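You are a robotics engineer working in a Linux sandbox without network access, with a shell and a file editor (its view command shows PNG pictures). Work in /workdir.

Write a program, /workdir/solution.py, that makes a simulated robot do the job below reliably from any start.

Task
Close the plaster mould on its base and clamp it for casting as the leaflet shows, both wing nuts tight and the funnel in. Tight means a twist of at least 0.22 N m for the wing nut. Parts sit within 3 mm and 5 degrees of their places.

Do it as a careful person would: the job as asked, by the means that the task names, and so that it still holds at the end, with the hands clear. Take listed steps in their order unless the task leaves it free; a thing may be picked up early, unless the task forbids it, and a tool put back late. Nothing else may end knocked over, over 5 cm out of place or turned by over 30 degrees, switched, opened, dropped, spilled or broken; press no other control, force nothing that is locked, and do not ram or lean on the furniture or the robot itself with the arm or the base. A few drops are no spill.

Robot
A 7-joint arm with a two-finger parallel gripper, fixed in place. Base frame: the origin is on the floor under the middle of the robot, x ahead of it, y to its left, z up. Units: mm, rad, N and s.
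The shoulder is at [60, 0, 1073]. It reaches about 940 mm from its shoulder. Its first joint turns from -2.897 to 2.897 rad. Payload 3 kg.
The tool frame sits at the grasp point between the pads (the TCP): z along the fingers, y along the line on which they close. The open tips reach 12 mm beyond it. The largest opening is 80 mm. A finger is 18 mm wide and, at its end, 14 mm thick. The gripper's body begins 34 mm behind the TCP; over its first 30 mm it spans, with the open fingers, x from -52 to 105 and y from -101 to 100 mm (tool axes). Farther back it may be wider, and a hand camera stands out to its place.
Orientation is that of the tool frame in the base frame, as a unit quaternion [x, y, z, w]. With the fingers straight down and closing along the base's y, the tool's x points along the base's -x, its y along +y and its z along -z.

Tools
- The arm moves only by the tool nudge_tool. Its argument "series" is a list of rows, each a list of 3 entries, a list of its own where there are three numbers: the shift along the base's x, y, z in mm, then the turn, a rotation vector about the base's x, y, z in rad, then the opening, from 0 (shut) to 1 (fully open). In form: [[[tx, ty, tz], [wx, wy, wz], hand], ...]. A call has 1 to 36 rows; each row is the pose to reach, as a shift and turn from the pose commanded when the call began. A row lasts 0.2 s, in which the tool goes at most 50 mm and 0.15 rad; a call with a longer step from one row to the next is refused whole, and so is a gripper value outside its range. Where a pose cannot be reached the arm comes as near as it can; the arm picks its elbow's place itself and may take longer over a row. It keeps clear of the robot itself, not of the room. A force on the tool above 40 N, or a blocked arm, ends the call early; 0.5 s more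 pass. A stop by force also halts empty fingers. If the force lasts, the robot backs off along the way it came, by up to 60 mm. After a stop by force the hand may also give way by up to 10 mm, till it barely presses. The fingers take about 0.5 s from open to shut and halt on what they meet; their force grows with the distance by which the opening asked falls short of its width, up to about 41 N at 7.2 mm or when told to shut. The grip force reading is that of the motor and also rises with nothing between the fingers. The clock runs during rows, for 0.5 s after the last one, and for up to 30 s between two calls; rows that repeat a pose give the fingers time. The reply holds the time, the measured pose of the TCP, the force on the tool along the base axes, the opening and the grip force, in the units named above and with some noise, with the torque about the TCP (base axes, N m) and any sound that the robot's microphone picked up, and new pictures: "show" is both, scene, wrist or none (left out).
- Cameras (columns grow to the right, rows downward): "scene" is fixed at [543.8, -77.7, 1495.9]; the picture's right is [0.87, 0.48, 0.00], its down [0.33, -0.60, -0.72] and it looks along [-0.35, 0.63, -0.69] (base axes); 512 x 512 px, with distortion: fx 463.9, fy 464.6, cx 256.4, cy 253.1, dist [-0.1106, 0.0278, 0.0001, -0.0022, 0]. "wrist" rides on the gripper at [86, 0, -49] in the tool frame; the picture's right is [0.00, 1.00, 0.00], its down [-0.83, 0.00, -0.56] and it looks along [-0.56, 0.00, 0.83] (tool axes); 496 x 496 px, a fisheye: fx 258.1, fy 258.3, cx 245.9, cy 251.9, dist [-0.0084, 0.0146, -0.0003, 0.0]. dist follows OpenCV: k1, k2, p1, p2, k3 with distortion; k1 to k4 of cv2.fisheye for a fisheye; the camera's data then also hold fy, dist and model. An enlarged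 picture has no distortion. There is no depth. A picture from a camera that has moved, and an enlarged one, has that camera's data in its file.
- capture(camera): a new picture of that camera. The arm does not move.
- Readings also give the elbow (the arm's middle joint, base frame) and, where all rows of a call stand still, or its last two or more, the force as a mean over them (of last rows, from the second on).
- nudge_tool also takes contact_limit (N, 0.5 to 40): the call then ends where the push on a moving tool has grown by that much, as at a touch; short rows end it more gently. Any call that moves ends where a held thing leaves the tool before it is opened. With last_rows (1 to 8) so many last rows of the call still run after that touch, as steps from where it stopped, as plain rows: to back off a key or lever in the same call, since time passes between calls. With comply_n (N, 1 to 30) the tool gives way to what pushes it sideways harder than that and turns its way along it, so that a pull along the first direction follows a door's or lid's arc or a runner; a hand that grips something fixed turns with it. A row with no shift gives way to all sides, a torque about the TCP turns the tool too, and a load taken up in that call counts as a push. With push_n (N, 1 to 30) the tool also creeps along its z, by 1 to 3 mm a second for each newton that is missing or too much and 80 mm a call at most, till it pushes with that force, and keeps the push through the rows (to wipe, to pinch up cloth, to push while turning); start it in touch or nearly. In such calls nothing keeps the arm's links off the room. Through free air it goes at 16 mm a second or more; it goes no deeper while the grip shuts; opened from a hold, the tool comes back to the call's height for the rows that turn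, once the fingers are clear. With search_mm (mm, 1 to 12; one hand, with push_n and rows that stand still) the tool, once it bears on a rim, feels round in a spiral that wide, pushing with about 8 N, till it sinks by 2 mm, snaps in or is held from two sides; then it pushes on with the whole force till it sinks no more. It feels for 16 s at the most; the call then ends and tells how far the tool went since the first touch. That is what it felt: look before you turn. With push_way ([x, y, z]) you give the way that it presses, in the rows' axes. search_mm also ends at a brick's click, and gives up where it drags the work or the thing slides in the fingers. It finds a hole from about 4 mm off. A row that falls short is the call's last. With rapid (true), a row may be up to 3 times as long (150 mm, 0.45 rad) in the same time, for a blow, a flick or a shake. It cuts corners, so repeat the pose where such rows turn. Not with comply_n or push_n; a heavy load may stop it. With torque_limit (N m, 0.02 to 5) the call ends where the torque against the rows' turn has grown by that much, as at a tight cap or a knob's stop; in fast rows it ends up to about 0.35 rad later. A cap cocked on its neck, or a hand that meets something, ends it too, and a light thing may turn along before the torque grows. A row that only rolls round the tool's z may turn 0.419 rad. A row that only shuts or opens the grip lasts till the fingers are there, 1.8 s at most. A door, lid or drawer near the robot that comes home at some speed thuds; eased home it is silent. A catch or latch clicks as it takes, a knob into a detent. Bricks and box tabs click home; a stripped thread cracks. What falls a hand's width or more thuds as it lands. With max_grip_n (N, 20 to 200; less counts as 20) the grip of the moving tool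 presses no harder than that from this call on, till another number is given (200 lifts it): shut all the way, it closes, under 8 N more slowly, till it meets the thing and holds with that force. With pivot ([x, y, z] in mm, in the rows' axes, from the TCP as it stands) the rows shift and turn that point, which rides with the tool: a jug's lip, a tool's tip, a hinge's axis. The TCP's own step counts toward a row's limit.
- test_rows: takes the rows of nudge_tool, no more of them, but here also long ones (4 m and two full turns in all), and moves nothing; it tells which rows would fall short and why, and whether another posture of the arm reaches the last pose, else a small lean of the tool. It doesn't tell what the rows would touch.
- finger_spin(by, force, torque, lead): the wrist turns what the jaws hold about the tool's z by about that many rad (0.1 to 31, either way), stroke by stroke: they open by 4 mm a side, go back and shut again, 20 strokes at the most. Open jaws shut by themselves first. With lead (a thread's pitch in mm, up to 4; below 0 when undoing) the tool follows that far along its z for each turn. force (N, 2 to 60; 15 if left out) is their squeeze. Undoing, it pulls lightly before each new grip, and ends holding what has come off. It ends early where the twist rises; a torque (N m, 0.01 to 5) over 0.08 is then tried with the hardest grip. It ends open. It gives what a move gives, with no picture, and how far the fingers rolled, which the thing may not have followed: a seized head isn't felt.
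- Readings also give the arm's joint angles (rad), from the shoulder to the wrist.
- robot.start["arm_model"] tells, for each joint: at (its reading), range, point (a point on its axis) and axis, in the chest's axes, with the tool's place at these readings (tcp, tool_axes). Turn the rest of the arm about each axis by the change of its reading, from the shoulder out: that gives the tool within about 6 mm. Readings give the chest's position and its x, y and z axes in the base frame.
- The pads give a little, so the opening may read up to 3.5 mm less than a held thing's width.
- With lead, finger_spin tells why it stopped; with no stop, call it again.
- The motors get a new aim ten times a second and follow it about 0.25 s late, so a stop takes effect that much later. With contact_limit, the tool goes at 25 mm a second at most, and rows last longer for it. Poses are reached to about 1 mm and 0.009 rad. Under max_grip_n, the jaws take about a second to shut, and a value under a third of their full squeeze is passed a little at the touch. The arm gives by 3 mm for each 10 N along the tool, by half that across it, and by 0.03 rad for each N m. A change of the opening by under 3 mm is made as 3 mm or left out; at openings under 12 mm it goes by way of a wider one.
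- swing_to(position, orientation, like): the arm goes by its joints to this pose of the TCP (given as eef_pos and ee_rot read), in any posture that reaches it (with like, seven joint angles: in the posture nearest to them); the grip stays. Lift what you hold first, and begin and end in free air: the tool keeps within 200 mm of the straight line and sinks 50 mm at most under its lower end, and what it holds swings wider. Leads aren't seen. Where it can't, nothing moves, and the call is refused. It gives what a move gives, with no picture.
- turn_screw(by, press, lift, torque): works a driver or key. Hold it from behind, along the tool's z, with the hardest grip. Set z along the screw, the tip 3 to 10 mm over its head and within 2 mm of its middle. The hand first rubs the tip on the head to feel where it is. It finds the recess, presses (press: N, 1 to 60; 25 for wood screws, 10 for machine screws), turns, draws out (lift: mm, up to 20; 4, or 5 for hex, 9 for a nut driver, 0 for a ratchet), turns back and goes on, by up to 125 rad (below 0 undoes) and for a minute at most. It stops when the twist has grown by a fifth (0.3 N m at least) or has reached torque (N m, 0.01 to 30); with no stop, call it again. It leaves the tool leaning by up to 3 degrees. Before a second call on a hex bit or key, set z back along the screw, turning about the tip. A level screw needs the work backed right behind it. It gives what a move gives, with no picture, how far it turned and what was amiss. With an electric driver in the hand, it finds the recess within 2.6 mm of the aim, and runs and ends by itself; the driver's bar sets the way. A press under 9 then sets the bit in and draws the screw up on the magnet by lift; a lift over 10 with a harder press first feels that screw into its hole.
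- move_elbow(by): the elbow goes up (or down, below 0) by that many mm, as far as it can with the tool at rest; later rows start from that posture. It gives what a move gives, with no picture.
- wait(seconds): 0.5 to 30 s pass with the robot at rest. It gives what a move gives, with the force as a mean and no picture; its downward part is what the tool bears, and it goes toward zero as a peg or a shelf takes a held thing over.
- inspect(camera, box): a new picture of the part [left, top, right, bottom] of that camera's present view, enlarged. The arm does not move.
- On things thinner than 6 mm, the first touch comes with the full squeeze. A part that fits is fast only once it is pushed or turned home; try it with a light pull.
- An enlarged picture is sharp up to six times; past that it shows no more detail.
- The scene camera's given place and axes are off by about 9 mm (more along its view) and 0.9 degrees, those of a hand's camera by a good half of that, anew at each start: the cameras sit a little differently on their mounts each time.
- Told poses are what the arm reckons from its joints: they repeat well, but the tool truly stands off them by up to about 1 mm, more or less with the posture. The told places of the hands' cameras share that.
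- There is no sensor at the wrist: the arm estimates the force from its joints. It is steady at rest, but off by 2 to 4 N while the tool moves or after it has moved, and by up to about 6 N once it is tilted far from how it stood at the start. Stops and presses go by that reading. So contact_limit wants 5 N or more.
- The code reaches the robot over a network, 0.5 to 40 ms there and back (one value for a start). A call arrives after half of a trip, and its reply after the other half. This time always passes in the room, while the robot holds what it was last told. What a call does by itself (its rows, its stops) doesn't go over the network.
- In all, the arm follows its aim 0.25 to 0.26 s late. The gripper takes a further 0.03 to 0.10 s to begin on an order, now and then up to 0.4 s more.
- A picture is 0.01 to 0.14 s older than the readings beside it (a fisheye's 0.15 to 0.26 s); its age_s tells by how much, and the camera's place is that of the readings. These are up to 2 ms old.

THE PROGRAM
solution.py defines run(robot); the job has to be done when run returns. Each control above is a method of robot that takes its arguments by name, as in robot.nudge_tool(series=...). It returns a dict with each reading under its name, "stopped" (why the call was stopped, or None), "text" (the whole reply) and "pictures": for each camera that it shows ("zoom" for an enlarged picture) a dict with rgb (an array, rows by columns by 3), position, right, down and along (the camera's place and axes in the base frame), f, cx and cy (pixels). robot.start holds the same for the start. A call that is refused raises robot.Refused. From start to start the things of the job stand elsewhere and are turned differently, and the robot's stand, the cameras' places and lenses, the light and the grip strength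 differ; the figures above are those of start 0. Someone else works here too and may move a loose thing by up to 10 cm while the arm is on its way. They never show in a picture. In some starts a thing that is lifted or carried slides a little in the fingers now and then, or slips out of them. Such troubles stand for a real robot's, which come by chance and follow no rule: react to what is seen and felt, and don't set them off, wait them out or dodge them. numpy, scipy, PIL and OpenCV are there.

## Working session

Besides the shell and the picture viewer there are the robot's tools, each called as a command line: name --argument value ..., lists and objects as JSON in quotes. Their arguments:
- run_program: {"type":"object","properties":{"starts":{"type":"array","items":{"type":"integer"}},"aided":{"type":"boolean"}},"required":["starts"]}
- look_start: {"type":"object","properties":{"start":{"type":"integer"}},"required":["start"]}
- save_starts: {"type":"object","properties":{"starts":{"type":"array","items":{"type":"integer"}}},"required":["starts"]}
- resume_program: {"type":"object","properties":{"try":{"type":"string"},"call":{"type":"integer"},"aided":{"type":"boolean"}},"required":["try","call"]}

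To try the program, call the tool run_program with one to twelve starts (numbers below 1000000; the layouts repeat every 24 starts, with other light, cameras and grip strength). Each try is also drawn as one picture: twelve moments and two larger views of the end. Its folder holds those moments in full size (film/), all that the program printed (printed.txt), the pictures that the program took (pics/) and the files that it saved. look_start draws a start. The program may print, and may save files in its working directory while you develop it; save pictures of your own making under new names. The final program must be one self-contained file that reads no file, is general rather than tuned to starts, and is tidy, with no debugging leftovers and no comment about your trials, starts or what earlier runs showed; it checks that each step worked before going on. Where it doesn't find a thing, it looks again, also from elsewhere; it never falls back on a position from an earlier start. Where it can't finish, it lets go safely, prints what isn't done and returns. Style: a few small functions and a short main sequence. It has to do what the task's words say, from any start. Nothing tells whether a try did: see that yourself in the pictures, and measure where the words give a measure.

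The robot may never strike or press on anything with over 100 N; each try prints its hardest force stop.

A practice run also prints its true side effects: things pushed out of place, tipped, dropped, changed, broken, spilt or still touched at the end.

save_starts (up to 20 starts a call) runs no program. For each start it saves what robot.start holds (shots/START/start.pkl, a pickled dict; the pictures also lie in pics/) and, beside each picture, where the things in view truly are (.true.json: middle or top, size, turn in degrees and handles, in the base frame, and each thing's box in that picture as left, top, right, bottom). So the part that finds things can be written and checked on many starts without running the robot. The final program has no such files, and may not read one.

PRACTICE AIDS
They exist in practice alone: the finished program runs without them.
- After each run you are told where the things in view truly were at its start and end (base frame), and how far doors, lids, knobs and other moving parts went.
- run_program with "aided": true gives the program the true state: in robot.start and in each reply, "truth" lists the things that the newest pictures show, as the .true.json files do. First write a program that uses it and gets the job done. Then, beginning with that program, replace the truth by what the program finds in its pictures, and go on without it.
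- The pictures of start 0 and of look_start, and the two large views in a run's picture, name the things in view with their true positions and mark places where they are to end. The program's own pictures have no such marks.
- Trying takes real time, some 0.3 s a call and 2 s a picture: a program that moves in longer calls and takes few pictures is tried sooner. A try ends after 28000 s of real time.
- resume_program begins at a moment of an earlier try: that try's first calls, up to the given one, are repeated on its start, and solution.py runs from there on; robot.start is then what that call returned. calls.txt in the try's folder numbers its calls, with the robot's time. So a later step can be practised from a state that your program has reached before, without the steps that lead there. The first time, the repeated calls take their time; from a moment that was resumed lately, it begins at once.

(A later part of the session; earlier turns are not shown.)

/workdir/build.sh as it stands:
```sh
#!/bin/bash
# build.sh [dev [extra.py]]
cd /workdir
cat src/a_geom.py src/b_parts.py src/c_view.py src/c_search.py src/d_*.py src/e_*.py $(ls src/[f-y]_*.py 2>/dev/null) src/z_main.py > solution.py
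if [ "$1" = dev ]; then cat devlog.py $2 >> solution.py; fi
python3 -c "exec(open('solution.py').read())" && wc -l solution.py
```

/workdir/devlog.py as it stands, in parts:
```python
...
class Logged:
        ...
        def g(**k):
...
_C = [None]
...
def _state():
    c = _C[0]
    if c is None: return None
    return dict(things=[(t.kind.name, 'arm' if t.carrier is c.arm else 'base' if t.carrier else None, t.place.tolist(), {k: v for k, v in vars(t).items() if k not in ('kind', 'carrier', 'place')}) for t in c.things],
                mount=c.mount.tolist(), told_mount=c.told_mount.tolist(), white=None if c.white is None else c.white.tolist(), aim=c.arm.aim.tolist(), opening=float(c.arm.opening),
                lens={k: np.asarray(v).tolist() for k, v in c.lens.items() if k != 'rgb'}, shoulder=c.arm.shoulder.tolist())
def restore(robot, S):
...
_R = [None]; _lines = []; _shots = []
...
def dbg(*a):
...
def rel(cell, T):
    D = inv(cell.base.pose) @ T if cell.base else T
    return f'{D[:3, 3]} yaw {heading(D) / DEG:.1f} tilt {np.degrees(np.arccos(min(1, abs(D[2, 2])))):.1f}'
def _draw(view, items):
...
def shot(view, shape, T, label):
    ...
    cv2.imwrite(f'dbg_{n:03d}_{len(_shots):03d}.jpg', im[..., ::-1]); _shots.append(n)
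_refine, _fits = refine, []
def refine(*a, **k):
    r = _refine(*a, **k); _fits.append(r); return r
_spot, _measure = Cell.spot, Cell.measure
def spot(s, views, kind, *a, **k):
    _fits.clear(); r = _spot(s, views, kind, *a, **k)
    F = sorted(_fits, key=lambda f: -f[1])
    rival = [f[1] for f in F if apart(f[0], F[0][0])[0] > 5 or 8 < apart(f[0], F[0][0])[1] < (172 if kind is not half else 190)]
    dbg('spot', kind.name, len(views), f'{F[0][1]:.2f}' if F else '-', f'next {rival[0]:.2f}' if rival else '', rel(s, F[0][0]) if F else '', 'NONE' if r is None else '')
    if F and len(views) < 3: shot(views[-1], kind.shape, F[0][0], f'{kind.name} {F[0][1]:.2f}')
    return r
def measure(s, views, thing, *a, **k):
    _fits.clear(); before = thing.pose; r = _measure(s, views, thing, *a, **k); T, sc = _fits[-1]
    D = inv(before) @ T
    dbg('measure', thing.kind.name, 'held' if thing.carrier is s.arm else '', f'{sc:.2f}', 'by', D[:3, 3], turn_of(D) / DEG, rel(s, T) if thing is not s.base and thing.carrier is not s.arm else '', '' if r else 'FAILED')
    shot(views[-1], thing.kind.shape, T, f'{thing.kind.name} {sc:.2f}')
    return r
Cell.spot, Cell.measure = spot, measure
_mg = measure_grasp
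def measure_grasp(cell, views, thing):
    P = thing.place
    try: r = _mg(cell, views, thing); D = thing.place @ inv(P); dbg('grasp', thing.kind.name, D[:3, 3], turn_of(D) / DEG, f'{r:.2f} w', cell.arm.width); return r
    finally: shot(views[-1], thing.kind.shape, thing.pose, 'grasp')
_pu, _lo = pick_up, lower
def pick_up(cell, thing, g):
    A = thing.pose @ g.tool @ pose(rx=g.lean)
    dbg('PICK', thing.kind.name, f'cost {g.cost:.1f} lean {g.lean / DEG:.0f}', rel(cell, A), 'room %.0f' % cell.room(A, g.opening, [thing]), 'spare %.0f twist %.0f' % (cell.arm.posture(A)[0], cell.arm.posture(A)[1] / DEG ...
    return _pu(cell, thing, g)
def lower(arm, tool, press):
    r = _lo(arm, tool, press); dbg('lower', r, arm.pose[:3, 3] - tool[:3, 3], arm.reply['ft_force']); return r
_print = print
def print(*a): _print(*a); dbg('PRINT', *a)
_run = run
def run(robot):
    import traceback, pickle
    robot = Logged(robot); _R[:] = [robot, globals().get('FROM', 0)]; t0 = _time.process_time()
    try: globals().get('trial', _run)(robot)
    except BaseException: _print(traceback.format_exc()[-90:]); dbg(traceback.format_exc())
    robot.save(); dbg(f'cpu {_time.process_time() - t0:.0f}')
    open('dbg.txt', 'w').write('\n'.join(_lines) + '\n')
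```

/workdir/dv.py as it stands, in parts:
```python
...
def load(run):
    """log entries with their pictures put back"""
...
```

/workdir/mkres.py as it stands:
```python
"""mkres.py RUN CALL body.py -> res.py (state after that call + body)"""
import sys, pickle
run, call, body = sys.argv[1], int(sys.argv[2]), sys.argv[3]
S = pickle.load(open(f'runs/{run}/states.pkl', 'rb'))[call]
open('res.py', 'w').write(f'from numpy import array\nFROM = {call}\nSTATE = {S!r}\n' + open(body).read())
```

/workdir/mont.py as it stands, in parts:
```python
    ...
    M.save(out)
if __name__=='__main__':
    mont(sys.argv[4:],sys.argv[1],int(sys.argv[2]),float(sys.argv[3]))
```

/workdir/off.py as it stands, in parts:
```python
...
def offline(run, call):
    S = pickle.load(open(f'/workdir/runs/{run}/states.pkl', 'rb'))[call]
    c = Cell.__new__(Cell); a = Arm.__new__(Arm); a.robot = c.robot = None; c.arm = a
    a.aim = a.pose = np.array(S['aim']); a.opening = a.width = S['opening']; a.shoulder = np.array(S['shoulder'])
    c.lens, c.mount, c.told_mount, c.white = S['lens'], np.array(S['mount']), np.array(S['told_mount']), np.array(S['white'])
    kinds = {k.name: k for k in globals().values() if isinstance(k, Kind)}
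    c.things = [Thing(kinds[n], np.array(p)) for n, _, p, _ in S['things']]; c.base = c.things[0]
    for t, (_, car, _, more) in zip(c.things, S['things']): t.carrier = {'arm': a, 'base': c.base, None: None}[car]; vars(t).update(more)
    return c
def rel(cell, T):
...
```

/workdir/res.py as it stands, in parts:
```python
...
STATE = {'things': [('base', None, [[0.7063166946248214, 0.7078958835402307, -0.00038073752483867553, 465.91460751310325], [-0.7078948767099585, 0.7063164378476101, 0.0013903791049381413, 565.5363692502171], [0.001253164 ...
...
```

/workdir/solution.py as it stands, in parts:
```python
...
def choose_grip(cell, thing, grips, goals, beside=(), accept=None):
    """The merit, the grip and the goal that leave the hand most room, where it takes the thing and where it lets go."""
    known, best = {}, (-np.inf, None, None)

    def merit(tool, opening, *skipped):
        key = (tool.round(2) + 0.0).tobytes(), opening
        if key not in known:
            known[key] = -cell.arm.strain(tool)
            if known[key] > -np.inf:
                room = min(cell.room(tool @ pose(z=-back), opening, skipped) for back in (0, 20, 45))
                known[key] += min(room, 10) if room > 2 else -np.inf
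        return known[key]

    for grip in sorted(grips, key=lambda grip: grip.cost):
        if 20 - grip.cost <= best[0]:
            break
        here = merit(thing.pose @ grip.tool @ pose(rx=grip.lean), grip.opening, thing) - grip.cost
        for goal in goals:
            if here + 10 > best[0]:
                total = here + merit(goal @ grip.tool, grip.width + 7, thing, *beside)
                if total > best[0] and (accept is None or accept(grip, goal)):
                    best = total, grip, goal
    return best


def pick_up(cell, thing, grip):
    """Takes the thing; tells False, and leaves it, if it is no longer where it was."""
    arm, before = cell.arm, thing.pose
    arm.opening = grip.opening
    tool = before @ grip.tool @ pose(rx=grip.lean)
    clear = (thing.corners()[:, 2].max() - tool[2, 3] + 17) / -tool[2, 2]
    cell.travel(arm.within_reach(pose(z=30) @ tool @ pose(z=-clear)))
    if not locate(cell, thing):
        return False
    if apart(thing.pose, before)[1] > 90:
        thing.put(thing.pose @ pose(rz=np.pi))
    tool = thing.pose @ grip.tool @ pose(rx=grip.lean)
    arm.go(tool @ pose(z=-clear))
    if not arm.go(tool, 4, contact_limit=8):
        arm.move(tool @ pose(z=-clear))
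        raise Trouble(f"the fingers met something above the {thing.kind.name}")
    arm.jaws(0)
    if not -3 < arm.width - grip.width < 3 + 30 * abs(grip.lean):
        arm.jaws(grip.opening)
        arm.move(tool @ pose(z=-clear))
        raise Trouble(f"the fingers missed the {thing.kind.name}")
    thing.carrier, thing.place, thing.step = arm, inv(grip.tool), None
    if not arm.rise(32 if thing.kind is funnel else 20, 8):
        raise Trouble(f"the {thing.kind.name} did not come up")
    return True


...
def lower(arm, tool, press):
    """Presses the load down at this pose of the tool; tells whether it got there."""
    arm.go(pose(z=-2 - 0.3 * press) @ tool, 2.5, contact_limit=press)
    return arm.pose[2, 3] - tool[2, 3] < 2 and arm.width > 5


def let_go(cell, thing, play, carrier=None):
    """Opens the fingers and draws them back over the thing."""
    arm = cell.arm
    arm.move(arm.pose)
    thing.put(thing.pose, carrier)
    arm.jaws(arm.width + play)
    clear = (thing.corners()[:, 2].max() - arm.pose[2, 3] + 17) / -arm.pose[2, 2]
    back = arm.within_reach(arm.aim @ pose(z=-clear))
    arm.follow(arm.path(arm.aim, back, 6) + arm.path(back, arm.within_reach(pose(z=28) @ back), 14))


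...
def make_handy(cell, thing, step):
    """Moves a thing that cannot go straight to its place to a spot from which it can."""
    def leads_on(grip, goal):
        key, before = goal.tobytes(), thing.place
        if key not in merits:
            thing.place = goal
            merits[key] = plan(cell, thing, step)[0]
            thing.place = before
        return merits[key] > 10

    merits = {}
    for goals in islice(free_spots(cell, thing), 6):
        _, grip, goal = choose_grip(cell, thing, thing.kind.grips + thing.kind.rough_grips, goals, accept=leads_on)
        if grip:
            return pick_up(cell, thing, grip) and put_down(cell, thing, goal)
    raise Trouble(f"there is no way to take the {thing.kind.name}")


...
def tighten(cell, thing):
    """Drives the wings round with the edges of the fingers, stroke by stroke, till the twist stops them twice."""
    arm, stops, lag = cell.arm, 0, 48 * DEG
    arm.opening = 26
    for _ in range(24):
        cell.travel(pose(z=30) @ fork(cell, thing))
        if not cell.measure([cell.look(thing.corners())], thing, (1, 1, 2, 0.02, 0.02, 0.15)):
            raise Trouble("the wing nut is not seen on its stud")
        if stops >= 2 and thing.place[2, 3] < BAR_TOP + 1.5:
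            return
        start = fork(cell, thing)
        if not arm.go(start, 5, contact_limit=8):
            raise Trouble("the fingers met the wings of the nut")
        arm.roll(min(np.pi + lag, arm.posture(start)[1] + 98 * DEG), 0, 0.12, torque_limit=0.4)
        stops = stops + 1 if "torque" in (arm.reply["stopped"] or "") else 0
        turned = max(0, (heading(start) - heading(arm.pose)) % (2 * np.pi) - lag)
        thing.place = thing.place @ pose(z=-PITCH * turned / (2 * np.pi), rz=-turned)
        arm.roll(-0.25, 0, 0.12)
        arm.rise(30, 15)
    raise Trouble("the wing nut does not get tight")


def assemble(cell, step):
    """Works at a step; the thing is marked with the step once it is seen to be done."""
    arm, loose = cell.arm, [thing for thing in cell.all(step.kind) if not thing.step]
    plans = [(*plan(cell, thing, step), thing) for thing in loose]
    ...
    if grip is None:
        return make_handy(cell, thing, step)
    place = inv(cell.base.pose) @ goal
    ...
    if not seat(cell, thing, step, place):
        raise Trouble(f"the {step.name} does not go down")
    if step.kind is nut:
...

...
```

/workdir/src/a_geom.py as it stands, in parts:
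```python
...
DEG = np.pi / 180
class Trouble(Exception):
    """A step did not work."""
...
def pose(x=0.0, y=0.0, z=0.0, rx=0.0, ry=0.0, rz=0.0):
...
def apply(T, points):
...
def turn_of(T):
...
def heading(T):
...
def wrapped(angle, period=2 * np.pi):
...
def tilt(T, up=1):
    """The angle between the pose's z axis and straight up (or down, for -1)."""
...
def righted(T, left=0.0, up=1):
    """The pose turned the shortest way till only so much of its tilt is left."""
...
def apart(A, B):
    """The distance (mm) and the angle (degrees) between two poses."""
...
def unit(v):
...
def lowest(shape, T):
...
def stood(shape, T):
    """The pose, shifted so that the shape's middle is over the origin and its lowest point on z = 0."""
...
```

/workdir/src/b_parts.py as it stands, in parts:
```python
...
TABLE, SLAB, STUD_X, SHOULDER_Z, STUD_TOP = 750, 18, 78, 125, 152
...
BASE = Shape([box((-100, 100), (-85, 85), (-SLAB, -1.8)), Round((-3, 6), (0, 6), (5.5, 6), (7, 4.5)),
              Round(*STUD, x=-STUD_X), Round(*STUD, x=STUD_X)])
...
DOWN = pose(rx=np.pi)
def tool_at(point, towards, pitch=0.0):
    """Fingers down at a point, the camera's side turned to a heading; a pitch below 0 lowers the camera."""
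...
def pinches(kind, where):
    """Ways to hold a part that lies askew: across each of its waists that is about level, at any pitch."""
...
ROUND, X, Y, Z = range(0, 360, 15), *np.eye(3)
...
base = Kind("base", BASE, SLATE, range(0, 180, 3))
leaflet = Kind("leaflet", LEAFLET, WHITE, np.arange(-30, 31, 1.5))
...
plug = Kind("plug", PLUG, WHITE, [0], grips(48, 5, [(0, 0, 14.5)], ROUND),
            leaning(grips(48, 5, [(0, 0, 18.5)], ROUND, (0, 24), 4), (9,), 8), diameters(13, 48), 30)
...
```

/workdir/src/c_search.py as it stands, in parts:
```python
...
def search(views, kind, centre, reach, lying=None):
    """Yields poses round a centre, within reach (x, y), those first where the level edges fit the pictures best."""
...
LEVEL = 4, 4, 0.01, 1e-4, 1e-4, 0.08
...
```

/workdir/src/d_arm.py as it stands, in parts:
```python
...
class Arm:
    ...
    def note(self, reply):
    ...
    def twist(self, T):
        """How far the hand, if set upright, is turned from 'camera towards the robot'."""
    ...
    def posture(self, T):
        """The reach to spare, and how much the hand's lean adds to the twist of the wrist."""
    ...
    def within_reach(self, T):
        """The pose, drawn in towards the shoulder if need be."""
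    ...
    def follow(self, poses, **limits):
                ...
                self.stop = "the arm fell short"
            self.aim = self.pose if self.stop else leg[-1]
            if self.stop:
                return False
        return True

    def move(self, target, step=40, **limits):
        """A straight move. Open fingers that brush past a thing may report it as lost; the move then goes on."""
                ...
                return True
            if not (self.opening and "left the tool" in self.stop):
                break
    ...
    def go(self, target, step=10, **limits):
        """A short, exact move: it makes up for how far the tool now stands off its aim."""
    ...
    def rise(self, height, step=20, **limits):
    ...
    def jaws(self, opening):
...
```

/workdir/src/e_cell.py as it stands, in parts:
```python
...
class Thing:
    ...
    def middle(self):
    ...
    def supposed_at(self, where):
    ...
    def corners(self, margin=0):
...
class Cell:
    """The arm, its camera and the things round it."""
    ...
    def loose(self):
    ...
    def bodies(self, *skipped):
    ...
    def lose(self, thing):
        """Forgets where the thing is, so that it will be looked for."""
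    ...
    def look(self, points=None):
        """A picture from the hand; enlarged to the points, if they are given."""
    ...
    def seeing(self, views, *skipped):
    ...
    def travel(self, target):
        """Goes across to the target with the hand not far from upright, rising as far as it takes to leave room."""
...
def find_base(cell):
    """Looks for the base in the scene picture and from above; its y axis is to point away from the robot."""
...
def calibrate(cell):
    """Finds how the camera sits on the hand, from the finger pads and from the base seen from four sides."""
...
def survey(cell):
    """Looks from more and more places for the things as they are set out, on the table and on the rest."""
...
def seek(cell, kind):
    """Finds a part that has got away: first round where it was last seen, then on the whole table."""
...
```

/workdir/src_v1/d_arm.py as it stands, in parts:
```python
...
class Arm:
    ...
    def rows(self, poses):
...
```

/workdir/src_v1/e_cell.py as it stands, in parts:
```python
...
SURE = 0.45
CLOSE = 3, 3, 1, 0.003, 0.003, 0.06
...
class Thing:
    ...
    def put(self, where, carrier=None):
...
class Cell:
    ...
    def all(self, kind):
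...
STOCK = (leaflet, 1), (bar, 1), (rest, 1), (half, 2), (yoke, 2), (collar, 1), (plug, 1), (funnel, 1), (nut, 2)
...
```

```bash
cd /workdir && cat >> src/b_parts.py <<'EOF'

# A step's place is in the base's axes: x along the studs, y towards the leaflet. The part is checked from its hover.
Step = namedtuple("Step", "name kind place hover")
BAR_TOP, NUT_START, THREAD = 142, 149.4, 1.25
STEPS = [Step("foot plug", plug, pose(), pose(z=22)),
         Step("rear half", half, pose(), pose(0, 12, 28)),
         Step("front half", half, pose(rz=np.pi), pose(0, -20, 28)),
         Step("first yoke", yoke, pose(41, 0, 72.5), pose(z=48)),
         Step("second yoke", yoke, pose(-41, 0, 72.5), pose(z=48)),
         Step("collar", collar, pose(z=100), pose(z=28)),
         Step("clamp bar", bar, pose(z=126), pose(0, -45, 37)),
         Step("first wing nut", nut, pose(-STUD_X, 0, NUT_START), pose(z=15)),
         Step("second wing nut", nut, pose(STUD_X, 0, NUT_START), pose(z=15)),
         Step("funnel", funnel, pose(z=BAR_TOP), pose(z=36))]
EOF
python3 - <<'EOF'
p='/workdir/src/d_arm.py'; s=open(p).read()
s=s.replace('''            self.aim = self.pose if self.stop else leg[-1]
''','''            self.aim = self.pose if self.stop else leg[-1]
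            if "left the tool" in self.stop and not self.opening:
                raise Trouble("the part slipped out of the fingers")
''').replace('''            if not (self.opening and "left the tool" in self.stop):''','''            if "left the tool" not in self.stop:''')
open(p,'w').write(s)
EOF
cat > src/f_steps.py <<'EOF'


# ---------------------------------------------------------------- choosing grips

def ease(cell, tool, opening, skipped):
    """Up to 10 for a pose of the hand that has room, on its way in too, and that the arm reaches; else minus infinity."""
    strain, room = cell.arm.strain(tool), 10
    for back in 0, 20, 42:
        if strain < np.inf and room > 2:
            room = min(room, cell.room(tool @ pose(z=back / tool[2, 2]), opening, skipped))
    return room - strain if room > 2 and tool[2, 2] < -0.3 else -np.inf


def any_grips(thing):
    return thing.kind.grips + thing.kind.rough_grips if thing.upright else pinches(thing.kind, thing.pose)


def can_take(cell, thing, *skipped):
    return any(ease(cell, thing.pose @ grip.tool @ pose(rx=grip.lean), grip.opening, (thing, *skipped)) > -np.inf
               for grip in any_grips(thing))


def boxed_in(cell, thing, goal):
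    """The loose things that the hand could no longer take if this one were at the goal."""
    with thing.supposed_at(goal):
        return [other for other in cell.loose() if other is not thing and norm(other.middle - thing.middle) < 280
                and not can_take(cell, other) and can_take(cell, other, thing)]


def choose_grip(cell, thing, grips, goals, beside=(), accept=None):
    """The merit, the grip and the goal that leave the hand most room, where it takes the thing and where it lets go."""
    known, best = {}, (-np.inf, None, None)

    def merit(tool, opening):
        key = (tool.round(2) + 0.0).tobytes(), opening
        if key not in known:
            known[key] = ease(cell, tool, opening, (thing, *beside))
        return known[key]

    for grip in sorted(grips, key=lambda grip: grip.cost):
        if 20 - grip.cost <= best[0]:
            break
        here = merit(thing.pose @ grip.tool @ pose(rx=grip.lean), grip.opening) - grip.cost
        for goal in goals:
            if here + 10 > best[0]:
                total = here + merit(goal @ grip.tool, grip.width + 7)
                if total > best[0] and (accept is None or accept(grip, goal)):
                    best = total, grip, goal
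    return best


def plan(cell, thing):
    """The best way to take the thing straight to the next place for its kind; a nut needs the wrist wound back."""
    kind = thing.kind
    step = next(step for step in steps_left(cell) if step.kind is kind)
    alike = [0] if kind is half else [0, 180] if kind in (yoke, bar) else ROUND
    direct = kind.grips if thing.upright else pinches(kind, thing.pose) if kind is funnel else []
    return choose_grip(cell, thing, direct, [cell.base.pose @ step.place @ pose(rz=turn * DEG) for turn in alike],
                       [other for other in cell.all(half) if other.step and kind is half],
                       lambda grip, goal: kind is not nut or cell.arm.twist(goal @ grip.tool) > 150 * DEG)


def free_spots(cell, thing, way):
    """For some roomy spots of the bare table, the nearest first: the thing's poses there, lying this way, at all headings."""
    table, shape = righted(cell.base.pose) @ pose(z=-SLAB), thing.kind.shape
    others = np.vstack([apply(where, other.skin)[:, :2] for other, where in cell.bodies(thing)])
    spots, chosen = [], []
    for x, y in product(range(-320, 321, 20), range(-120, 141, 20)):
        spot = apply(table, (x, y, 0))[:2]
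        room = norm(others - spot, axis=1).min() - norm((shape.high - shape.low)[:2]) / 2
        if abs(x) > 100 and room > 6 and 380 < norm(spot - cell.arm.shoulder[:2]) < 760:
            spots.append((norm(spot - thing.middle[:2]) - 4 * min(room, 50), x, y))
    for _, x, y in sorted(spots):
        if len(chosen) < 6 and all(np.hypot(x - a, y - b) > 70 for a, b in chosen):
            chosen.append((x, y))
    return [[table @ pose(x, y, rz=turn * DEG) @ stood(shape, way) for turn in range(0, 360, 30)] for x, y in chosen]


# ---------------------------------------------------------------- taking and setting

IN_HAND = 2.5, 0.6, 2.5, 0.015, 0.06, 0.006
ASKEW = 4, 3, 4, 0.15, 0.15, 0.15
SETTLED = 2, 2, 2, 0.03, 0.03, 0.05
EMPTY = 2


def sight(cell, thing, reach, spread=CLOSE):
    """The pose at which a new picture shows the thing, within this reach of where it was; or None."""
    kind, before, view = thing.kind, thing.pose, cell.look(thing.corners() if reach < 30 else None)
    guesses = [before, *islice(search([view], kind, before, (reach, reach)), 30 if thing.upright else 0)]
    found, score = cell.best_fit([view], kind, guesses, spread, [t for t in cell.things if thing in (t, t.carrier)])
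    if score < CERTAIN:
        return sight(cell, thing, 130, LEVEL) if reach < 30 and thing.upright else None
    return found @ pose(rz=np.pi) if apart(found, before)[1] > 90 and kind is not half else found


def locate(cell, thing):
    """Looks twice at a loose thing; tells whether it lies still, about where it was."""
    before, first, second = thing.pose, sight(cell, thing, 15), sight(cell, thing, 15)
    if second is None:
        cell.lose(thing)
        raise Trouble(f"the {thing.kind.name} is not where it was")
    thing.put(second)
    return first is not None and apart(first, second)[0] < 2 and np.less(apart(second, before), (8, 10)).all()


def clearance(thing, tool):
    """The step back along the tool that brings the fingertips over the thing."""
    return pose(z=(apply(thing.pose, thing.kind.shape.skin)[:, 2].max() + 19 - tool[2, 3]) / tool[2, 2])


def pick_up(cell, thing, grip):
    """Takes the thing; tells False, and leaves it, if it is no longer where it was."""
    arm, name, hold = cell.arm, thing.kind.name, grip.tool @ pose(rx=grip.lean)
    arm.opening, back = grip.opening, clearance(thing, thing.pose @ hold)
    cell.travel(arm.within_reach(pose(z=28) @ thing.pose @ hold @ back))
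    if not locate(cell, thing):
        return False
    arm.go(thing.pose @ hold @ back)
    if arm.go(thing.pose @ hold, 4, contact_limit=8):
        arm.jaws(0)
        if -3 < arm.width - grip.width < 3 + 30 * abs(grip.lean) or not thing.upright and arm.width > 5:
            thing.carrier, thing.place = arm, inv(grip.tool)
            if arm.rise(32 if thing.kind is funnel else 20, 5, contact_limit=15):
                return True
            thing.put(thing.pose)
        arm.jaws(grip.opening)
    arm.move(arm.within_reach(arm.aim @ back), 10)
    cell.lose(thing)
    raise Trouble(f"the {name} was not taken up")


def measure_grasp(cell, views, thing):
    """Corrects where the thing sits in the fingers, also if it has slid or swung; tells whether it is seen there."""
    best = 0, None
    for spread, slide, swing in product((IN_HAND, ASKEW), (0, 9, 18), (0, 0.2, -0.2)):
        guess = pose(z=slide, ry=swing) @ thing.place
        x, support = fit([(view, thing.kind.shape, lambda x: inv(cell.mount) @ pose(*x) @ guess)
                          for view in cell.seeing(views, thing)], spread, (8, 5, 3, 2, 1.2, 0.8))
        best = max(best, (support - 0.06 * (spread is ASKEW), pose(*x) @ guess), key=lambda fitted: fitted[0])
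        if best[0] > 0.75:
            break
    seen = best[0] > SURE and cell.arm.width > EMPTY
    thing.place = best[1] if seen else thing.place
    return seen


def lower(arm, tool, press):
    """Presses the load down at this pose of the tool; tells whether it got there."""
    arm.go(pose(z=-2 - 0.3 * press) @ tool, 2.5, contact_limit=press)
    return arm.pose[2, 3] - tool[2, 3] < 2 and arm.width > EMPTY


def let_go(cell, thing, play, carrier=None):
    """Opens the fingers and draws them back over the thing."""
    arm = cell.arm
    arm.move(arm.pose)
    thing.put(thing.pose, carrier)
    arm.jaws(min(80, arm.width + play))
    back = arm.within_reach(arm.aim @ clearance(thing, arm.pose))
    arm.move(back, 6)
    arm.rise(26, 14)


def put_down(cell, thing, goal):
    """Sets the held thing on the table; one that may have rocked or rolled is then looked for."""
    cell.travel(pose(z=18) @ goal @ inv(thing.place))
    seen = measure_grasp(cell, [cell.look(), cell.look(thing.corners())], thing)
    lower(cell.arm, pose(z=-6) @ goal @ inv(thing.place), 10)
    let_go(cell, thing, 14)
    thing.put(pose(*thing.pose[:2, 3] - goal[:2, 3]) @ goal)
    if not seen or tilt(goal) > 2 * DEG:
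        cell.lose(thing)


def free_hand(cell):
    """Puts down what the hand still holds; what has slipped out of it is to be looked for."""
    arm = cell.arm
    for thing in cell.held():
        arm.jaws(0)
        if arm.width < EMPTY:
            cell.lose(thing)
            arm.rise(30)
        else:
            arm.rise(40, 5, contact_limit=15)
            goals = [goal for way in (righted(thing.pose), thing.pose) for spot in free_spots(cell, thing, way)[:3] for goal in spot]
            put_down(cell, thing, max(goals, key=lambda goal: round(ease(cell, goal @ inv(thing.place), arm.width + 14, [thing]), -1)))


def fetch(cell, thing):
    """Moves a loose thing to a free spot from which the work can go on, as near upright as the hand can set it.

    Tells whether there was a way. One that still lies there is laid so that the hand can lean sideways to turn it.
    """
    kind, where, verdicts = thing.kind, thing.pose, {}

    def leads_on(grip, goal):
        if tilt(goal) > (kind.rocks + 1) * DEG:
            rising = goal[:2, 0 if tilt(goal) > 150 * DEG else 2]
            return abs(unit(rising) @ unit(goal[:2, 3] - cell.arm.shoulder[:2])) < 0.45
        if goal.tobytes() not in verdicts:
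            upright = pose(z=TABLE - lowest(kind.shape, righted(goal))) @ righted(goal)
            with thing.supposed_at(upright):
                verdicts[goal.tobytes()] = plan(cell, thing)[0] > 10 and not boxed_in(cell, thing, upright)
        return verdicts[goal.tobytes()]

    if thing.upright:
        ways = [righted(where)]
    elif tilt(where) > 150 * DEG:
        ways = [where @ pose(ry=90 * DEG), where @ pose(ry=80 * DEG), where]
    else:
        ways = [righted(where, share * kind.rocks * DEG) for share in (0, 0.5, 1) if kind.rocks] + [where]
    grips_here = [grip for grip in any_grips(thing)
                  if ease(cell, where @ grip.tool @ pose(rx=grip.lean), grip.opening, [thing]) > -np.inf]
    for goals in (goals for way in ways for goals in free_spots(cell, thing, way)):
        _, grip, goal = choose_grip(cell, thing, grips_here, goals, accept=leads_on)
        if grip:
            if pick_up(cell, thing, grip):
                put_down(cell, thing, goal)
            return True
    return False


def make_handy(cell, thing):
    """Fetches a thing that cannot go straight to its place, or else a neighbour that is in the hand's way."""
    if fetch(cell, thing):
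        return
    neighbours = [other for other in cell.loose() if other is not thing and norm(other.middle - thing.middle) < 220]
    neighbours.sort(key=lambda other: (not can_take(cell, thing, other), norm(other.middle - thing.middle)))
    if not any(fetch(cell, other) for other in neighbours if other.kind is not funnel):
        cell.lose(thing)
        raise Trouble(f"there is no way to take the {thing.kind.name}")


# ---------------------------------------------------------------- the steps of the leaflet

def steps_left(cell):
    return [step for step in STEPS if not any(thing.step is step for thing in cell.things)]


def sits(cell, thing, step):
    """Whether the thing is in the step's place; a nut may be anywhere on the thread of its stud."""
    kind, off = thing.kind, inv(cell.base.pose @ step.place) @ thing.pose
    shift = apply(off, kind.shape.middle) - kind.shape.middle
    if kind is nut:
        return norm(shift[:2]) < 3 and -11 < shift[2] < 2.5 and tilt(off) < 9 * DEG
    turn = 0 if len(kind.turns) == 1 else wrapped(heading(off), 2 * np.pi if kind is half else np.pi)
    return norm(shift) < 2.3 and max(tilt(off), abs(turn)) < 3.5 * DEG


def track_base(cell, views):
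    """Measures the base anew, and looks for it round about if it has moved."""
    if not cell.measure(views, cell.base):
        found = sight(cell, cell.base, 130, LEVEL)
        cell.base.put(cell.base.pose if found is None else found)
        raise Trouble("the base is not seen where it was")


def seat(cell, thing, step, place):
    """Holds the thing near its place, measures both and presses it home; a half slides the last bit sideways, round the plug."""
    arm, taken = cell.arm, thing.place
    for _ in range(3):
        cell.travel(cell.base.pose @ step.hover @ place @ inv(thing.place))
        target = apply(cell.base.pose @ place @ inv(thing.pose), thing.corners())
        views = [cell.look(), cell.look(np.vstack([thing.corners(), target]))]
        if not measure_grasp(cell, views, thing) or apart(thing.place, taken)[1] > 18:
            raise Trouble(f"the {thing.kind.name} does not sit well in the fingers")
        track_base(cell, views)
        tool = cell.base.pose @ place @ inv(thing.place)
        if step.kind is half:
            arm.go(pose(*cell.base.pose[:3, 1] * 8 * np.sign(step.hover[1, 3])) @ pose(z=2) @ tool)
            arm.go(pose(z=1) @ tool, 1.5, contact_limit=6)
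        else:
            arm.go(pose(z=step.hover[2, 3] - 7) @ tool)
        if lower(arm, tool, 6 if step.kind is nut else 12):
            return
        arm.rise(max(5, tool[2, 3] + step.hover[2, 3] - arm.aim[2, 3]), 5, contact_limit=15)
    raise Trouble(f"the {step.name} does not go down")


def start_thread(arm, thing):
    """Turns the held nut about its stud as far as the wrist allows, pressing lightly."""
    axis, angle = righted(thing.pose), arm.twist(arm.aim) + 95 * DEG
    arm.follow([axis @ pose(z=-1.6 * s, rz=-angle * s) @ inv(axis) @ arm.aim
                for s in np.linspace(0, 1, int(angle / 0.14) + 2)[1:]], torque_limit=0.3)
    thing.place = pose(z=-0.6) @ thing.place


def tighten(cell, thing):
    """Drives the wings round with the edges of the fingers till the twist stops them twice; False if the thread doesn't take."""
    arm, stops, lag = cell.arm, 0, 48 * DEG
    arm.opening = 26
    for stroke in range(24):
        fork = max((tool_at((0, 0, 19), towards) for towards in (0, np.pi)),
                   key=lambda T: (arm.strain(thing.pose @ T) < 2.5, arm.twist(thing.pose @ T)))
        cell.travel(pose(z=30) @ righted(thing.pose) @ fork)
        if not cell.measure([cell.look(thing.corners())], thing, (1, 1, 2, 0.02, 0.02, 0.15)):
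            cell.lose(thing)
            raise Trouble("the wing nut is not seen on its stud")
        if stops >= 2 and thing.place[2, 3] < BAR_TOP + 1.5:
            return True
        if stroke >= 7 and thing.place[2, 3] > NUT_START - 1.5:
            return False
        start = righted(thing.pose) @ fork
        if arm.go(start, 5, contact_limit=8):
            arm.move(arm.aim @ pose(rz=min(np.pi + lag, arm.twist(start) + 98 * DEG)), torque_limit=0.4)
            stops = stops + 1 if "torque" in arm.stop else 0
            turned = max(0, arm.twist(start) - arm.twist(arm.pose) - lag)
            thing.place = thing.place @ pose(z=-THREAD * turned / (2 * np.pi), rz=-turned)
            arm.move(arm.aim @ pose(rz=-0.25))
        arm.rise(30, 15)
    raise Trouble("the wing nut does not get tight")


def bring(cell, things, step):
    """Takes one of the things to the step's place, or does what has to come before that. What lies on the base goes first."""
    def urgency(planned):
        merit, grip, _, thing = planned
        on_base = (abs(apply(inv(cell.base.pose), thing.middle)) < BASE.high + [15, 15, 99]).all()
        return on_base, step.kind is half and grip is None, merit

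    _, grip, goal, thing = max(((*plan(cell, thing), thing) for thing in things), key=urgency)
    if grip is None:
        return make_handy(cell, thing)
    place = inv(cell.base.pose) @ goal
    if any(fetch(cell, other) for other in boxed_in(cell, thing, goal)) or not pick_up(cell, thing, grip):
        return
    seat(cell, thing, step, place)
    if step.kind is nut:
        start_thread(cell.arm, thing)
    let_go(cell, thing, 3.5 if step is STEPS[2] else 8, cell.base)
    views = [cell.look(), cell.look(thing.corners())]
    track_base(cell, views)
    if not (cell.measure(views, thing, SETTLED) and sits(cell, thing, step)):
        cell.lose(thing)
        raise Trouble(f"the {step.name} is not seen in its place")


def advance(cell):
    """Does the next thing that the job needs; tells whether all is done."""
    free_hand(cell)
    for kind, count in STOCK:
        while kind.grips and len(cell.all(kind)) < count:
            seek(cell, kind)
    step = steps_left(cell)[0]
    things = [thing for thing in cell.loose() if thing.kind is step.kind]
    for thing in (thing for thing in things if sits(cell, thing, step)):
        thing.put(thing.pose, cell.base)
        if step.kind is not nut or all(tighten(cell, each) for each in [thing] + [n for n in cell.all(nut) if n.step]):
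            thing.step = step
            return not steps_left(cell)
    bring(cell, things, step)
    return False
EOF
cat > src/z_main.py <<'EOF'


def take_stock(cell):
    find_base(cell)
    calibrate(cell)
    survey(cell)
    return True


def stand_clear(cell):
    free_hand(cell)
    cell.arm.rise(max(0, TABLE + 300 - cell.arm.pose[2, 3]))
    return True


def persist(action, cell, troubles):
    """Repeats an action till it tells that it is done, or has met with so many troubles."""
    for _ in range(70):
        try:
            if action(cell):
                return True
        except (Trouble, cell.robot.Refused) as trouble:
            print(f"Trouble: {trouble}.")
            troubles -= 1
            if not troubles:
                break
    return False


def run(robot):
    cell = Cell(robot)
    if persist(take_stock, cell, 3):
        persist(advance, cell, 12)
    persist(stand_clear, cell, 3)
    left = [step.name for step in steps_left(cell)]
    print("Not done: " + ", ".join(left) if left else "The mould is closed and clamped, and the funnel is in.")
EOF
python3 - <<'EOF'
p='/workdir/devlog.py'; s=open(p).read()
i=s.index('_refine, _fits = refine'); j=s.index('_print = print')
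s=s[:i]+'''_refine, _fits = refine, []
def refine(*a, **k):
    r = _refine(*a, **k); _fits.append(r); return r
_bf, _measure, _quiet = Cell.best_fit, Cell.measure, [False]
def best_fit(s, views, kind, *a, **k):
    r = _bf(s, views, kind, *a, **k)
    if not _quiet[0]:
        dbg('fit', kind.name, len(views), f'{r[1]:.2f}', rel(s, r[0]) if r[0] is not None else '', 'LOW' if r[1] < CERTAIN else '')
        if r[0] is not None and len(views) < 3: shot(views[-1], kind.shape, r[0], f'{kind.name} {r[1]:.2f}')
    return r
_fa = fit_anyhow
def fit_anyhow(cell, views, kind, point, reach):
    _quiet[0] = True; _fits.clear(); t = _time.process_time(); r = _fa(cell, views, kind, point, reach); _quiet[0] = False
    rival = [f[1] for f in sorted(_fits, key=lambda f: -f[1]) if r[0] is not None and (norm(apply(f[0], kind.shape.middle) - apply(r[0], kind.shape.middle)) > 6 or f[0][:3, 2] @ r[0][:3, 2] < .95)]
    dbg('ANYHOW', kind.name, len(views), f'reach {reach:.0f} score {r[1]:.2f}', f'next {rival[0]:.2f}' if rival else '', rel(cell, r[0]) if r[0] is not None else '', f'{_time.process_time() - t:.0f}s', _truth(cell, kind, r[0]))
    if r[0] is not None: shot(views[-1], kind.shape, r[0], f'any {kind.name} {r[1]:.2f}')
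    return r
def _truth(cell, kind, T):
    for n, k, r in _R[0].log[::-1][:6]:
        c = [t for t in r.get('truth') or [] if kind.name.split()[-1] in t['name'] and 'rest' not in t['name']]
        if c and T is not None:
            m = apply(T, kind.shape.middle); t = min(c, key=lambda t: norm(t['centre'] - m)); return f"| true off {m - t['centre']} tilt {t['tilt']}"
    return ''
def measure(s, views, thing, *a, **k):
    _fits.clear(); before = thing.pose; r = _measure(s, views, thing, *a, **k); T, sc = _fits[-1]
    D = inv(before) @ T
    dbg('measure', thing.kind.name, 'held' if thing.carrier is s.arm else '', f'{sc:.2f}', 'by', D[:3, 3], turn_of(D) / DEG, rel(s, T) if thing is not s.base and thing.carrier is not s.arm else '', '' if r else 'FAILED')
    if thing is not s.base or sc < .6: shot(views[-1], thing.kind.shape, T, f'{thing.kind.name} {sc:.2f}')
    return r
Cell.best_fit, Cell.measure = best_fit, measure
_mg, _fit, _sup = measure_grasp, fit, []
def fit(*a, **k):
    r = _fit(*a, **k); _sup.append(r[1]); return r
def measure_grasp(cell, views, thing):
    P = thing.place; _sup.clear(); r = _mg(cell, views, thing); D = thing.place @ inv(P)
    dbg('grasp', thing.kind.name, D[:3, 3], turn_of(D) / DEG, f'{max(_sup):.2f} w', cell.arm.width, '' if r else 'FAILED'); shot(views[-1], thing.kind.shape, thing.pose, 'grasp'); return r
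_pu, _lo, _pd = pick_up, lower, put_down
def pick_up(cell, thing, g):
    A = thing.pose @ g.tool @ pose(rx=g.lean)
    dbg('PICK', thing.kind.name, f'cost {g.cost:.1f} lean {g.lean / DEG:.0f} w {g.width}', rel(cell, A @ DOWN), 'room %.0f' % cell.room(A, g.opening, [thing]), 'spare %.0f twist %.0f' % (cell.arm.posture(A)[0], cell.arm.twist(A) / DEG))
    return _pu(cell, thing, g)
def put_down(cell, thing, goal):
    A = goal @ inv(thing.place); dbg('PUT', thing.kind.name, rel(cell, goal), 'tool', rel(cell, A @ DOWN), 'room %.0f' % cell.room(A, cell.arm.width + 14, [thing])); return _pd(cell, thing, goal)
def lower(arm, tool, press):
    r = _lo(arm, tool, press); dbg('lower', r, arm.pose[:3, 3] - tool[:3, 3], _R[0].log[-1][2]['ft_force']); return r
# drops set off on purpose, to test the recovery: DROPS = {kind name: count}
DROPS, _follow, _rng = {}, Arm.follow, np.random.default_rng()
def follow(s, poses, **limits):
    held = _C[0].held() if _C[0] else []
    if held and not s.opening and len(poses) > 6 and not limits and DROPS.get(held[0].kind.name, 0) > 0 and _rng.random() < globals().get('CHANCE', 1):
        DROPS[held[0].kind.name] -= 1; k = int(_rng.integers(1, min(len(poses) - 2, 33))); rows = poses[:k + 2]
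        series = [[(T[:3, 3] - s.aim[:3, 3]).tolist(), turn_of(T @ inv(s.aim)).tolist(), 0.0 if i < k else min(1.0, (s.width + 16) / 80)] for i, T in enumerate(rows)]
        s.note(s.robot.nudge_tool(series=series)); s.aim = s.pose if s.stop else rows[-1]; _follow(s, [s.aim] * 3)
        dbg('DROP', held[0].kind.name, f'row {k} of {len(poses)}', rel(_C[0], held[0].pose), 'w', s.width); raise Trouble('the part slipped out of the fingers')
    r = _follow(s, poses, **limits)
    if 'short' in s.stop: dbg('   stopped: fell short', [l for l in _R[0].log[-1][2]['text'].split('\\n') if 'reach' in l])
    return r
Arm.follow = follow
'''+s[j:]
s=s.replace("np.degrees(np.arccos(min(1, abs(D[2, 2])))):.1f","tilt(D) / DEG:.1f")
s=s.replace("{k: v for k, v in vars(t).items() if k not in ('kind', 'carrier', 'place')}) for t in c.things]","{'step': t.step and t.step.name}) for t in c.things], last_seen=None if c.last_seen is None else c.last_seen.tolist()")
s=s.replace("vars(t).update(more)","t.step = next((x for x in STEPS if x.name == more['step']), None)\n    c.last_seen = np.array(S.get('last_seen') or a.pose[:3, 3])")
open(p,'w').write(s)
p='/workdir/off.py'; s=open(p).read()
s=s.replace("vars(t).update(more)","t.step = next((x for x in STEPS if x.name == more['step']), None)")
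open(p,'w').write(s)
EOF
./build.sh dev && cat > t1.py <<'EOF'
from off import *
import time, off
def fake_pick(cell, thing, g):
    A = thing.pose @ g.tool @ pose(rx=g.lean); print('   PICK', thing.kind.name, f'cost {g.cost:.1f} lean {g.lean/DEG:.0f} w {g.width}', rel(cell, A @ DOWN), 'room %.0f' % cell.room(A, g.opening, [thing])); thing.grip = g; return True
def fake_put(cell, thing, goal):
    print('   PUT', rel(cell, goal), 'tool', rel(cell, goal @ thing.grip.tool @ DOWN)); thing.put(pose(z=TABLE - lowest(thing.kind.shape, righted(goal))) @ righted(goal) if tilt(goal) < (thing.kind.rocks + 1) * DEG else goal)
class Done(Exception): pass
def fake_seat(cell, thing, step, place):
    thing.put(cell.base.pose @ (pose(z=-8) if step.kind is nut else np.eye(4)) @ place, cell.base); thing.step = step; raise Done
off.pick_up, off.put_down, off.seat = fake_pick, fake_put, fake_seat
def dry(c, quiet=False):
    for _ in range(30):
        if not steps_left(c): return True
        step = steps_left(c)[0]; t = time.time()
        try: bring(c, [t for t in c.loose() if t.kind is step.kind], step)
        except Done: pass
        except Trouble as e: print('   TROUBLE', e); return False
        if time.time() - t > 8: print('   took %.0f' % (time.time() - t))
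if __name__ == '__main__':
    for run in sys.argv[1:]:
        S = pickle.load(open(f'runs/{run}/states.pkl', 'rb')); call = min(k for k, s in S.items() if s and len(s['things']) == 13)
        print(run, call); dry(offline(run, call))
EOF
python3 t1.py 018_start0 018_start8
```

```text
1433 solution.py
018_start0 23
   PICK plug cost 0.0 lean 0 w 48 [-163.6  100.7   -3.5] yaw 135.0 tilt 0.0 room 10
   PICK mould half cost 9.0 lean -9 w 42 [-278.7   75.1   69. ] yaw -128.0 tilt 9.0 room 30
   PUT [167.4 136.8 -18. ] yaw -143.2 tilt 0.0 tool [161.6 106.2  69. ] yaw -143.2 tilt 0.0
   took 9
   PICK mould half cost 0.0 lean 0 w 34 [333.5  69.9  81. ] yaw -152.9 tilt 0.0 room 30
   PICK mould half cost 0.0 lean 0 w 34 [182.4 116.8  80.1] yaw 36.8 tilt 0.0 room 30
   PICK yoke cost 0.0 lean 0 w 16 [182.1 -85.2  29. ] yaw -51.6 tilt 0.0 room 30
   PICK yoke cost 0.0 lean 0 w 16 [187.9   1.9  29. ] yaw -19.7 tilt 0.0 room 30
   PICK collar cost 0.0 lean 0 w 56 [-241.8 -136.1    1.5] yaw 60.0 tilt 0.0 room 17
   PICK bar cost 4.0 lean 0 w 38 [-110.3 -128.9   -3.5] yaw -0.9 tilt 0.0 room 7
   PICK wing nut cost 1.5 lean 0 w 40 [-198.9  -14.9   34.6] yaw 13.9 tilt 12.0 room 10
   PUT [-200. -120.  -18.] yaw 178.7 tilt 0.0 tool [-200.  -120.     4.6] yaw 88.7 tilt 12.0
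   PICK wing nut cost 0.0 lean 0 w 40 [-200.  -120.     2.1] yaw -91.3 tilt 0.0 room 21
   PICK wing nut cost 4.5 lean 0 w 40 [-151.9   -4.3   36. ] yaw 14.2 tilt 36.0 room 5
   PUT [-180.   80.  -18.] yaw 119.0 tilt 0.0 tool [-180.   80.    6.] yaw 29.0 tilt 36.0
   PICK wing nut cost 0.0 lean 0 w 40 [-180.    80.     2.1] yaw 29.0 tilt 0.0 room 4
   PICK funnel cost 0.0 lean 0 w 56 [-258.9  -28.8   50. ] yaw 12.6 tilt 0.0 room 30
018_start8 19
   PICK wing nut cost 1.5 lean 0 w 40 [-238.   -19.6   34.6] yaw 2.8 tilt 12.0 room 2
   PUT [-300. -120.  -18.] yaw 138.0 tilt 0.0 tool [-300.  -120.     4.6] yaw 48.0 tilt 12.0
   PICK plug cost 3.0 lean 0 w 48 [-297.1   84.8   -0.9] yaw 60.0 tilt 24.0 room 6
   PUT [ 200. -100.  -18.] yaw 15.2 tilt 0.0 tool [ 200.  -100.    -0.9] yaw 75.2 tilt 24.0
   PICK plug cost 0.0 lean 0 w 48 [ 200.  -100.    -3.2] yaw 60.2 tilt 0.0 room 15
   PICK mould half cost 0.0 lean 0 w 34 [-173.2   86.6   81. ] yaw -165.4 tilt 0.0 room 29
   PICK mould half cost 0.0 lean 0 w 34 [181.1  42.7  81. ] yaw -62.9 tilt 0.0 room 2
   PICK yoke cost 0.0 lean 0 w 16 [152.5 133.4  29. ] yaw -153.9 tilt 0.0 room 24
   PICK yoke cost 0.0 lean 0 w 16 [291.   14.2  29. ] yaw -75.8 tilt 0.0 room 30
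   PICK collar cost 0.0 lean 0 w 56 [-187.6 -120.2    1.5] yaw 30.0 tilt 0.0 room 10
   PICK bar cost 4.5 lean 0 w 38 [  80.  -128.    -1.9] yaw 177.8 tilt 12.0 room 6
   PICK wing nut cost 0.0 lean 0 w 40 [-300.  -120.     3.3] yaw -132.0 tilt 0.0 room 15
   PICK wing nut cost 3.0 lean 0 w 40 [-190.2  -17.    35.6] yaw 3.0 tilt 24.0 room 12
   PUT [-200.   80.  -18.] yaw 138.2 tilt 0.0 tool [-200.    80.     5.6] yaw 48.2 tilt 24.0
   PICK wing nut cost 0.0 lean 0 w 40 [-200.    80.     3.3] yaw -131.8 tilt 0.0 room 12
   PICK funnel cost 0.0 lean 0 w 56 [-299.7  -22.4   50. ] yaw 2.9 tilt 0.0 room 30
```

```bash
cd /workdir && (python3 t1.py 018_start1 018_start3 018_start4 018_start5 017_start2 > /tmp/a.txt & python3 t1.py 018_start6 018_start7 018_start9 018_start10 > /tmp/b.txt; wait); cat /tmp/a.txt /tmp/b.txt | awk '/^01/{printf "\n%s: ", $1} /PICK/{n=$NF; printf "%s/%s ", $2, n} /PUT/{printf "> "} /TROUBLE|took/{printf "%s ", $0}'; cat > x1.py <<'EOF'
def trial(robot):
    cell = restore(robot, STATE)
    persist(advance, cell, 6); persist(stand_clear, cell, 3); print([s.name for s in steps_left(cell)])
EOF
python3 mkres.py 018_start9 169 x1.py && ./build.sh dev res.py
```

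```text
018_start1: plug/12 mould/30 mould/30 yoke/30 yoke/30 collar/18 bar/10 wing/14 wing/14 funnel/30 
018_start3: plug/18 > plug/11 mould/17 > mould/30 mould/30 yoke/22 yoke/30 collar/16 bar/10 wing/14 wing/12 > wing/17 funnel/30 
018_start4: plug/20 mould/28 > mould/30 mould/30 yoke/30 yoke/30 collar/16 bar/11 wing/14 wing/12 > wing/17 funnel/30 
018_start5: plug/18 mould/30 > mould/30 > mould/30 mould/27 yoke/24 yoke/30 collar/11 bar/10 wing/14 wing/9 > wing/18 funnel/30 
017_start2: plug/13 mould/30 > mould/30 mould/7 yoke/16 yoke/30 collar/19 bar/30 wing/11 wing/14 funnel/30 
018_start6: plug/11 mould/20 > mould/30 mould/30 yoke/20 yoke/30 collar/20 bar/30 wing/14 wing/12 > wing/12 funnel/30 
018_start7: plug/18 mould/19 > mould/26 > mould/24 mould/8 yoke/30 yoke/30 collar/11 bar/14 wing/14 wing/14 funnel/30 
018_start9: plug/11 mould/20 > mould/30 > mould/30 mould/30 yoke/30 yoke/23 collar/21 bar/14 wing/14 wing/8 funnel/30 
018_start10: plug/7 mould/15 mould/30 yoke/30 yoke/25 collar/11 wing/4 > bar/14 wing/20 wing/8 > wing/19 funnel/30 1439 solution.py
```

resume_program --try "018_start9" --call 169 --aided true

```text
start 9: the program ran to its end; ended at 964 s after 186 calls; force stops 0; side effects: none; picture: runs/022_start9/film.png
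truly, at the start (base frame, mm): plaster foot plug middle [246.0, 605.0, 761.0], turned 90.0 degrees; plaster mould half middle [375.0, 792.0, 802.0], turned -102.0 degrees; plaster mould half middle [557.0, 657.0, 802.0], turned -47.0 degrees; mould yoke middle [623.0, 304.0, 773.0], turned 43.0 degrees; mould yoke middle [567.0, 429.0, 773.0], turned 94.0 degrees; plaster collar middle [143.0, 704.0, 763.0], turned -76.0 degrees; clamp bar middle [368.0, 456.0, 758.0], turned -35.0 degrees; slip funnel middle [261.0, 749.0, 788.0], turned 119.0 degrees; wing nut middle [291.0, 695.0, 791.0], turned 29.0 degrees; wing nut middle [314.0, 653.0, 791.0], turned 29.0 degrees; casting base middle [467.0, 566.0, 835.0], turned -45.0 degrees; funnel rest middle [285.0, 706.0, 768.0], turned -61.0 degrees
truly, at the end (base frame, mm): plaster mould half middle [454.0, 553.0, 820.0], turned 135.0 degrees; plaster mould half middle [480.0, 580.0, 820.0], turned -45.0 degrees; mould yoke middle [496.0, 538.0, 864.0], turned 136.0 degrees; mould yoke middle [438.0, 595.0, 864.0], turned 135.0 degrees; plaster collar middle [467.0, 566.0, 881.0], turned -76.0 degrees; clamp bar middle [467.0, 566.0, 902.0], turned -45.0 degrees; slip funnel middle [261.0, 749.0, 788.0], turned 119.0 degrees; wing nut middle [396.0, 724.0, 758.0], turned 70.0 degrees; wing nut middle [412.0, 621.0, 921.0], turned 88.0 degrees; funnel rest middle [285.0, 705.0, 768.0], turned -61.0 degrees; casting base middle [467.0, 566.0, 835.0], turned -45.0 degrees; leaflet middle [700.0, 765.0, 883.0], turned -51.0 degrees
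truly, parts that move: spares box back clip turns from 0 (shut) to 120 (open) degrees: 0 at the start, 0 to 0 on the way, 0 at the end
Trouble: the wing nut is not found.
Trouble: there is no way to take the wing nut.
Trouble: there is no way to take the wing nut.
Trouble: there is no way to take the wing nut.
Trouble: there is no way to take the wing nut.
Trouble: there is no way to take the wing nut.
['second wing nut', 'funnel']
```

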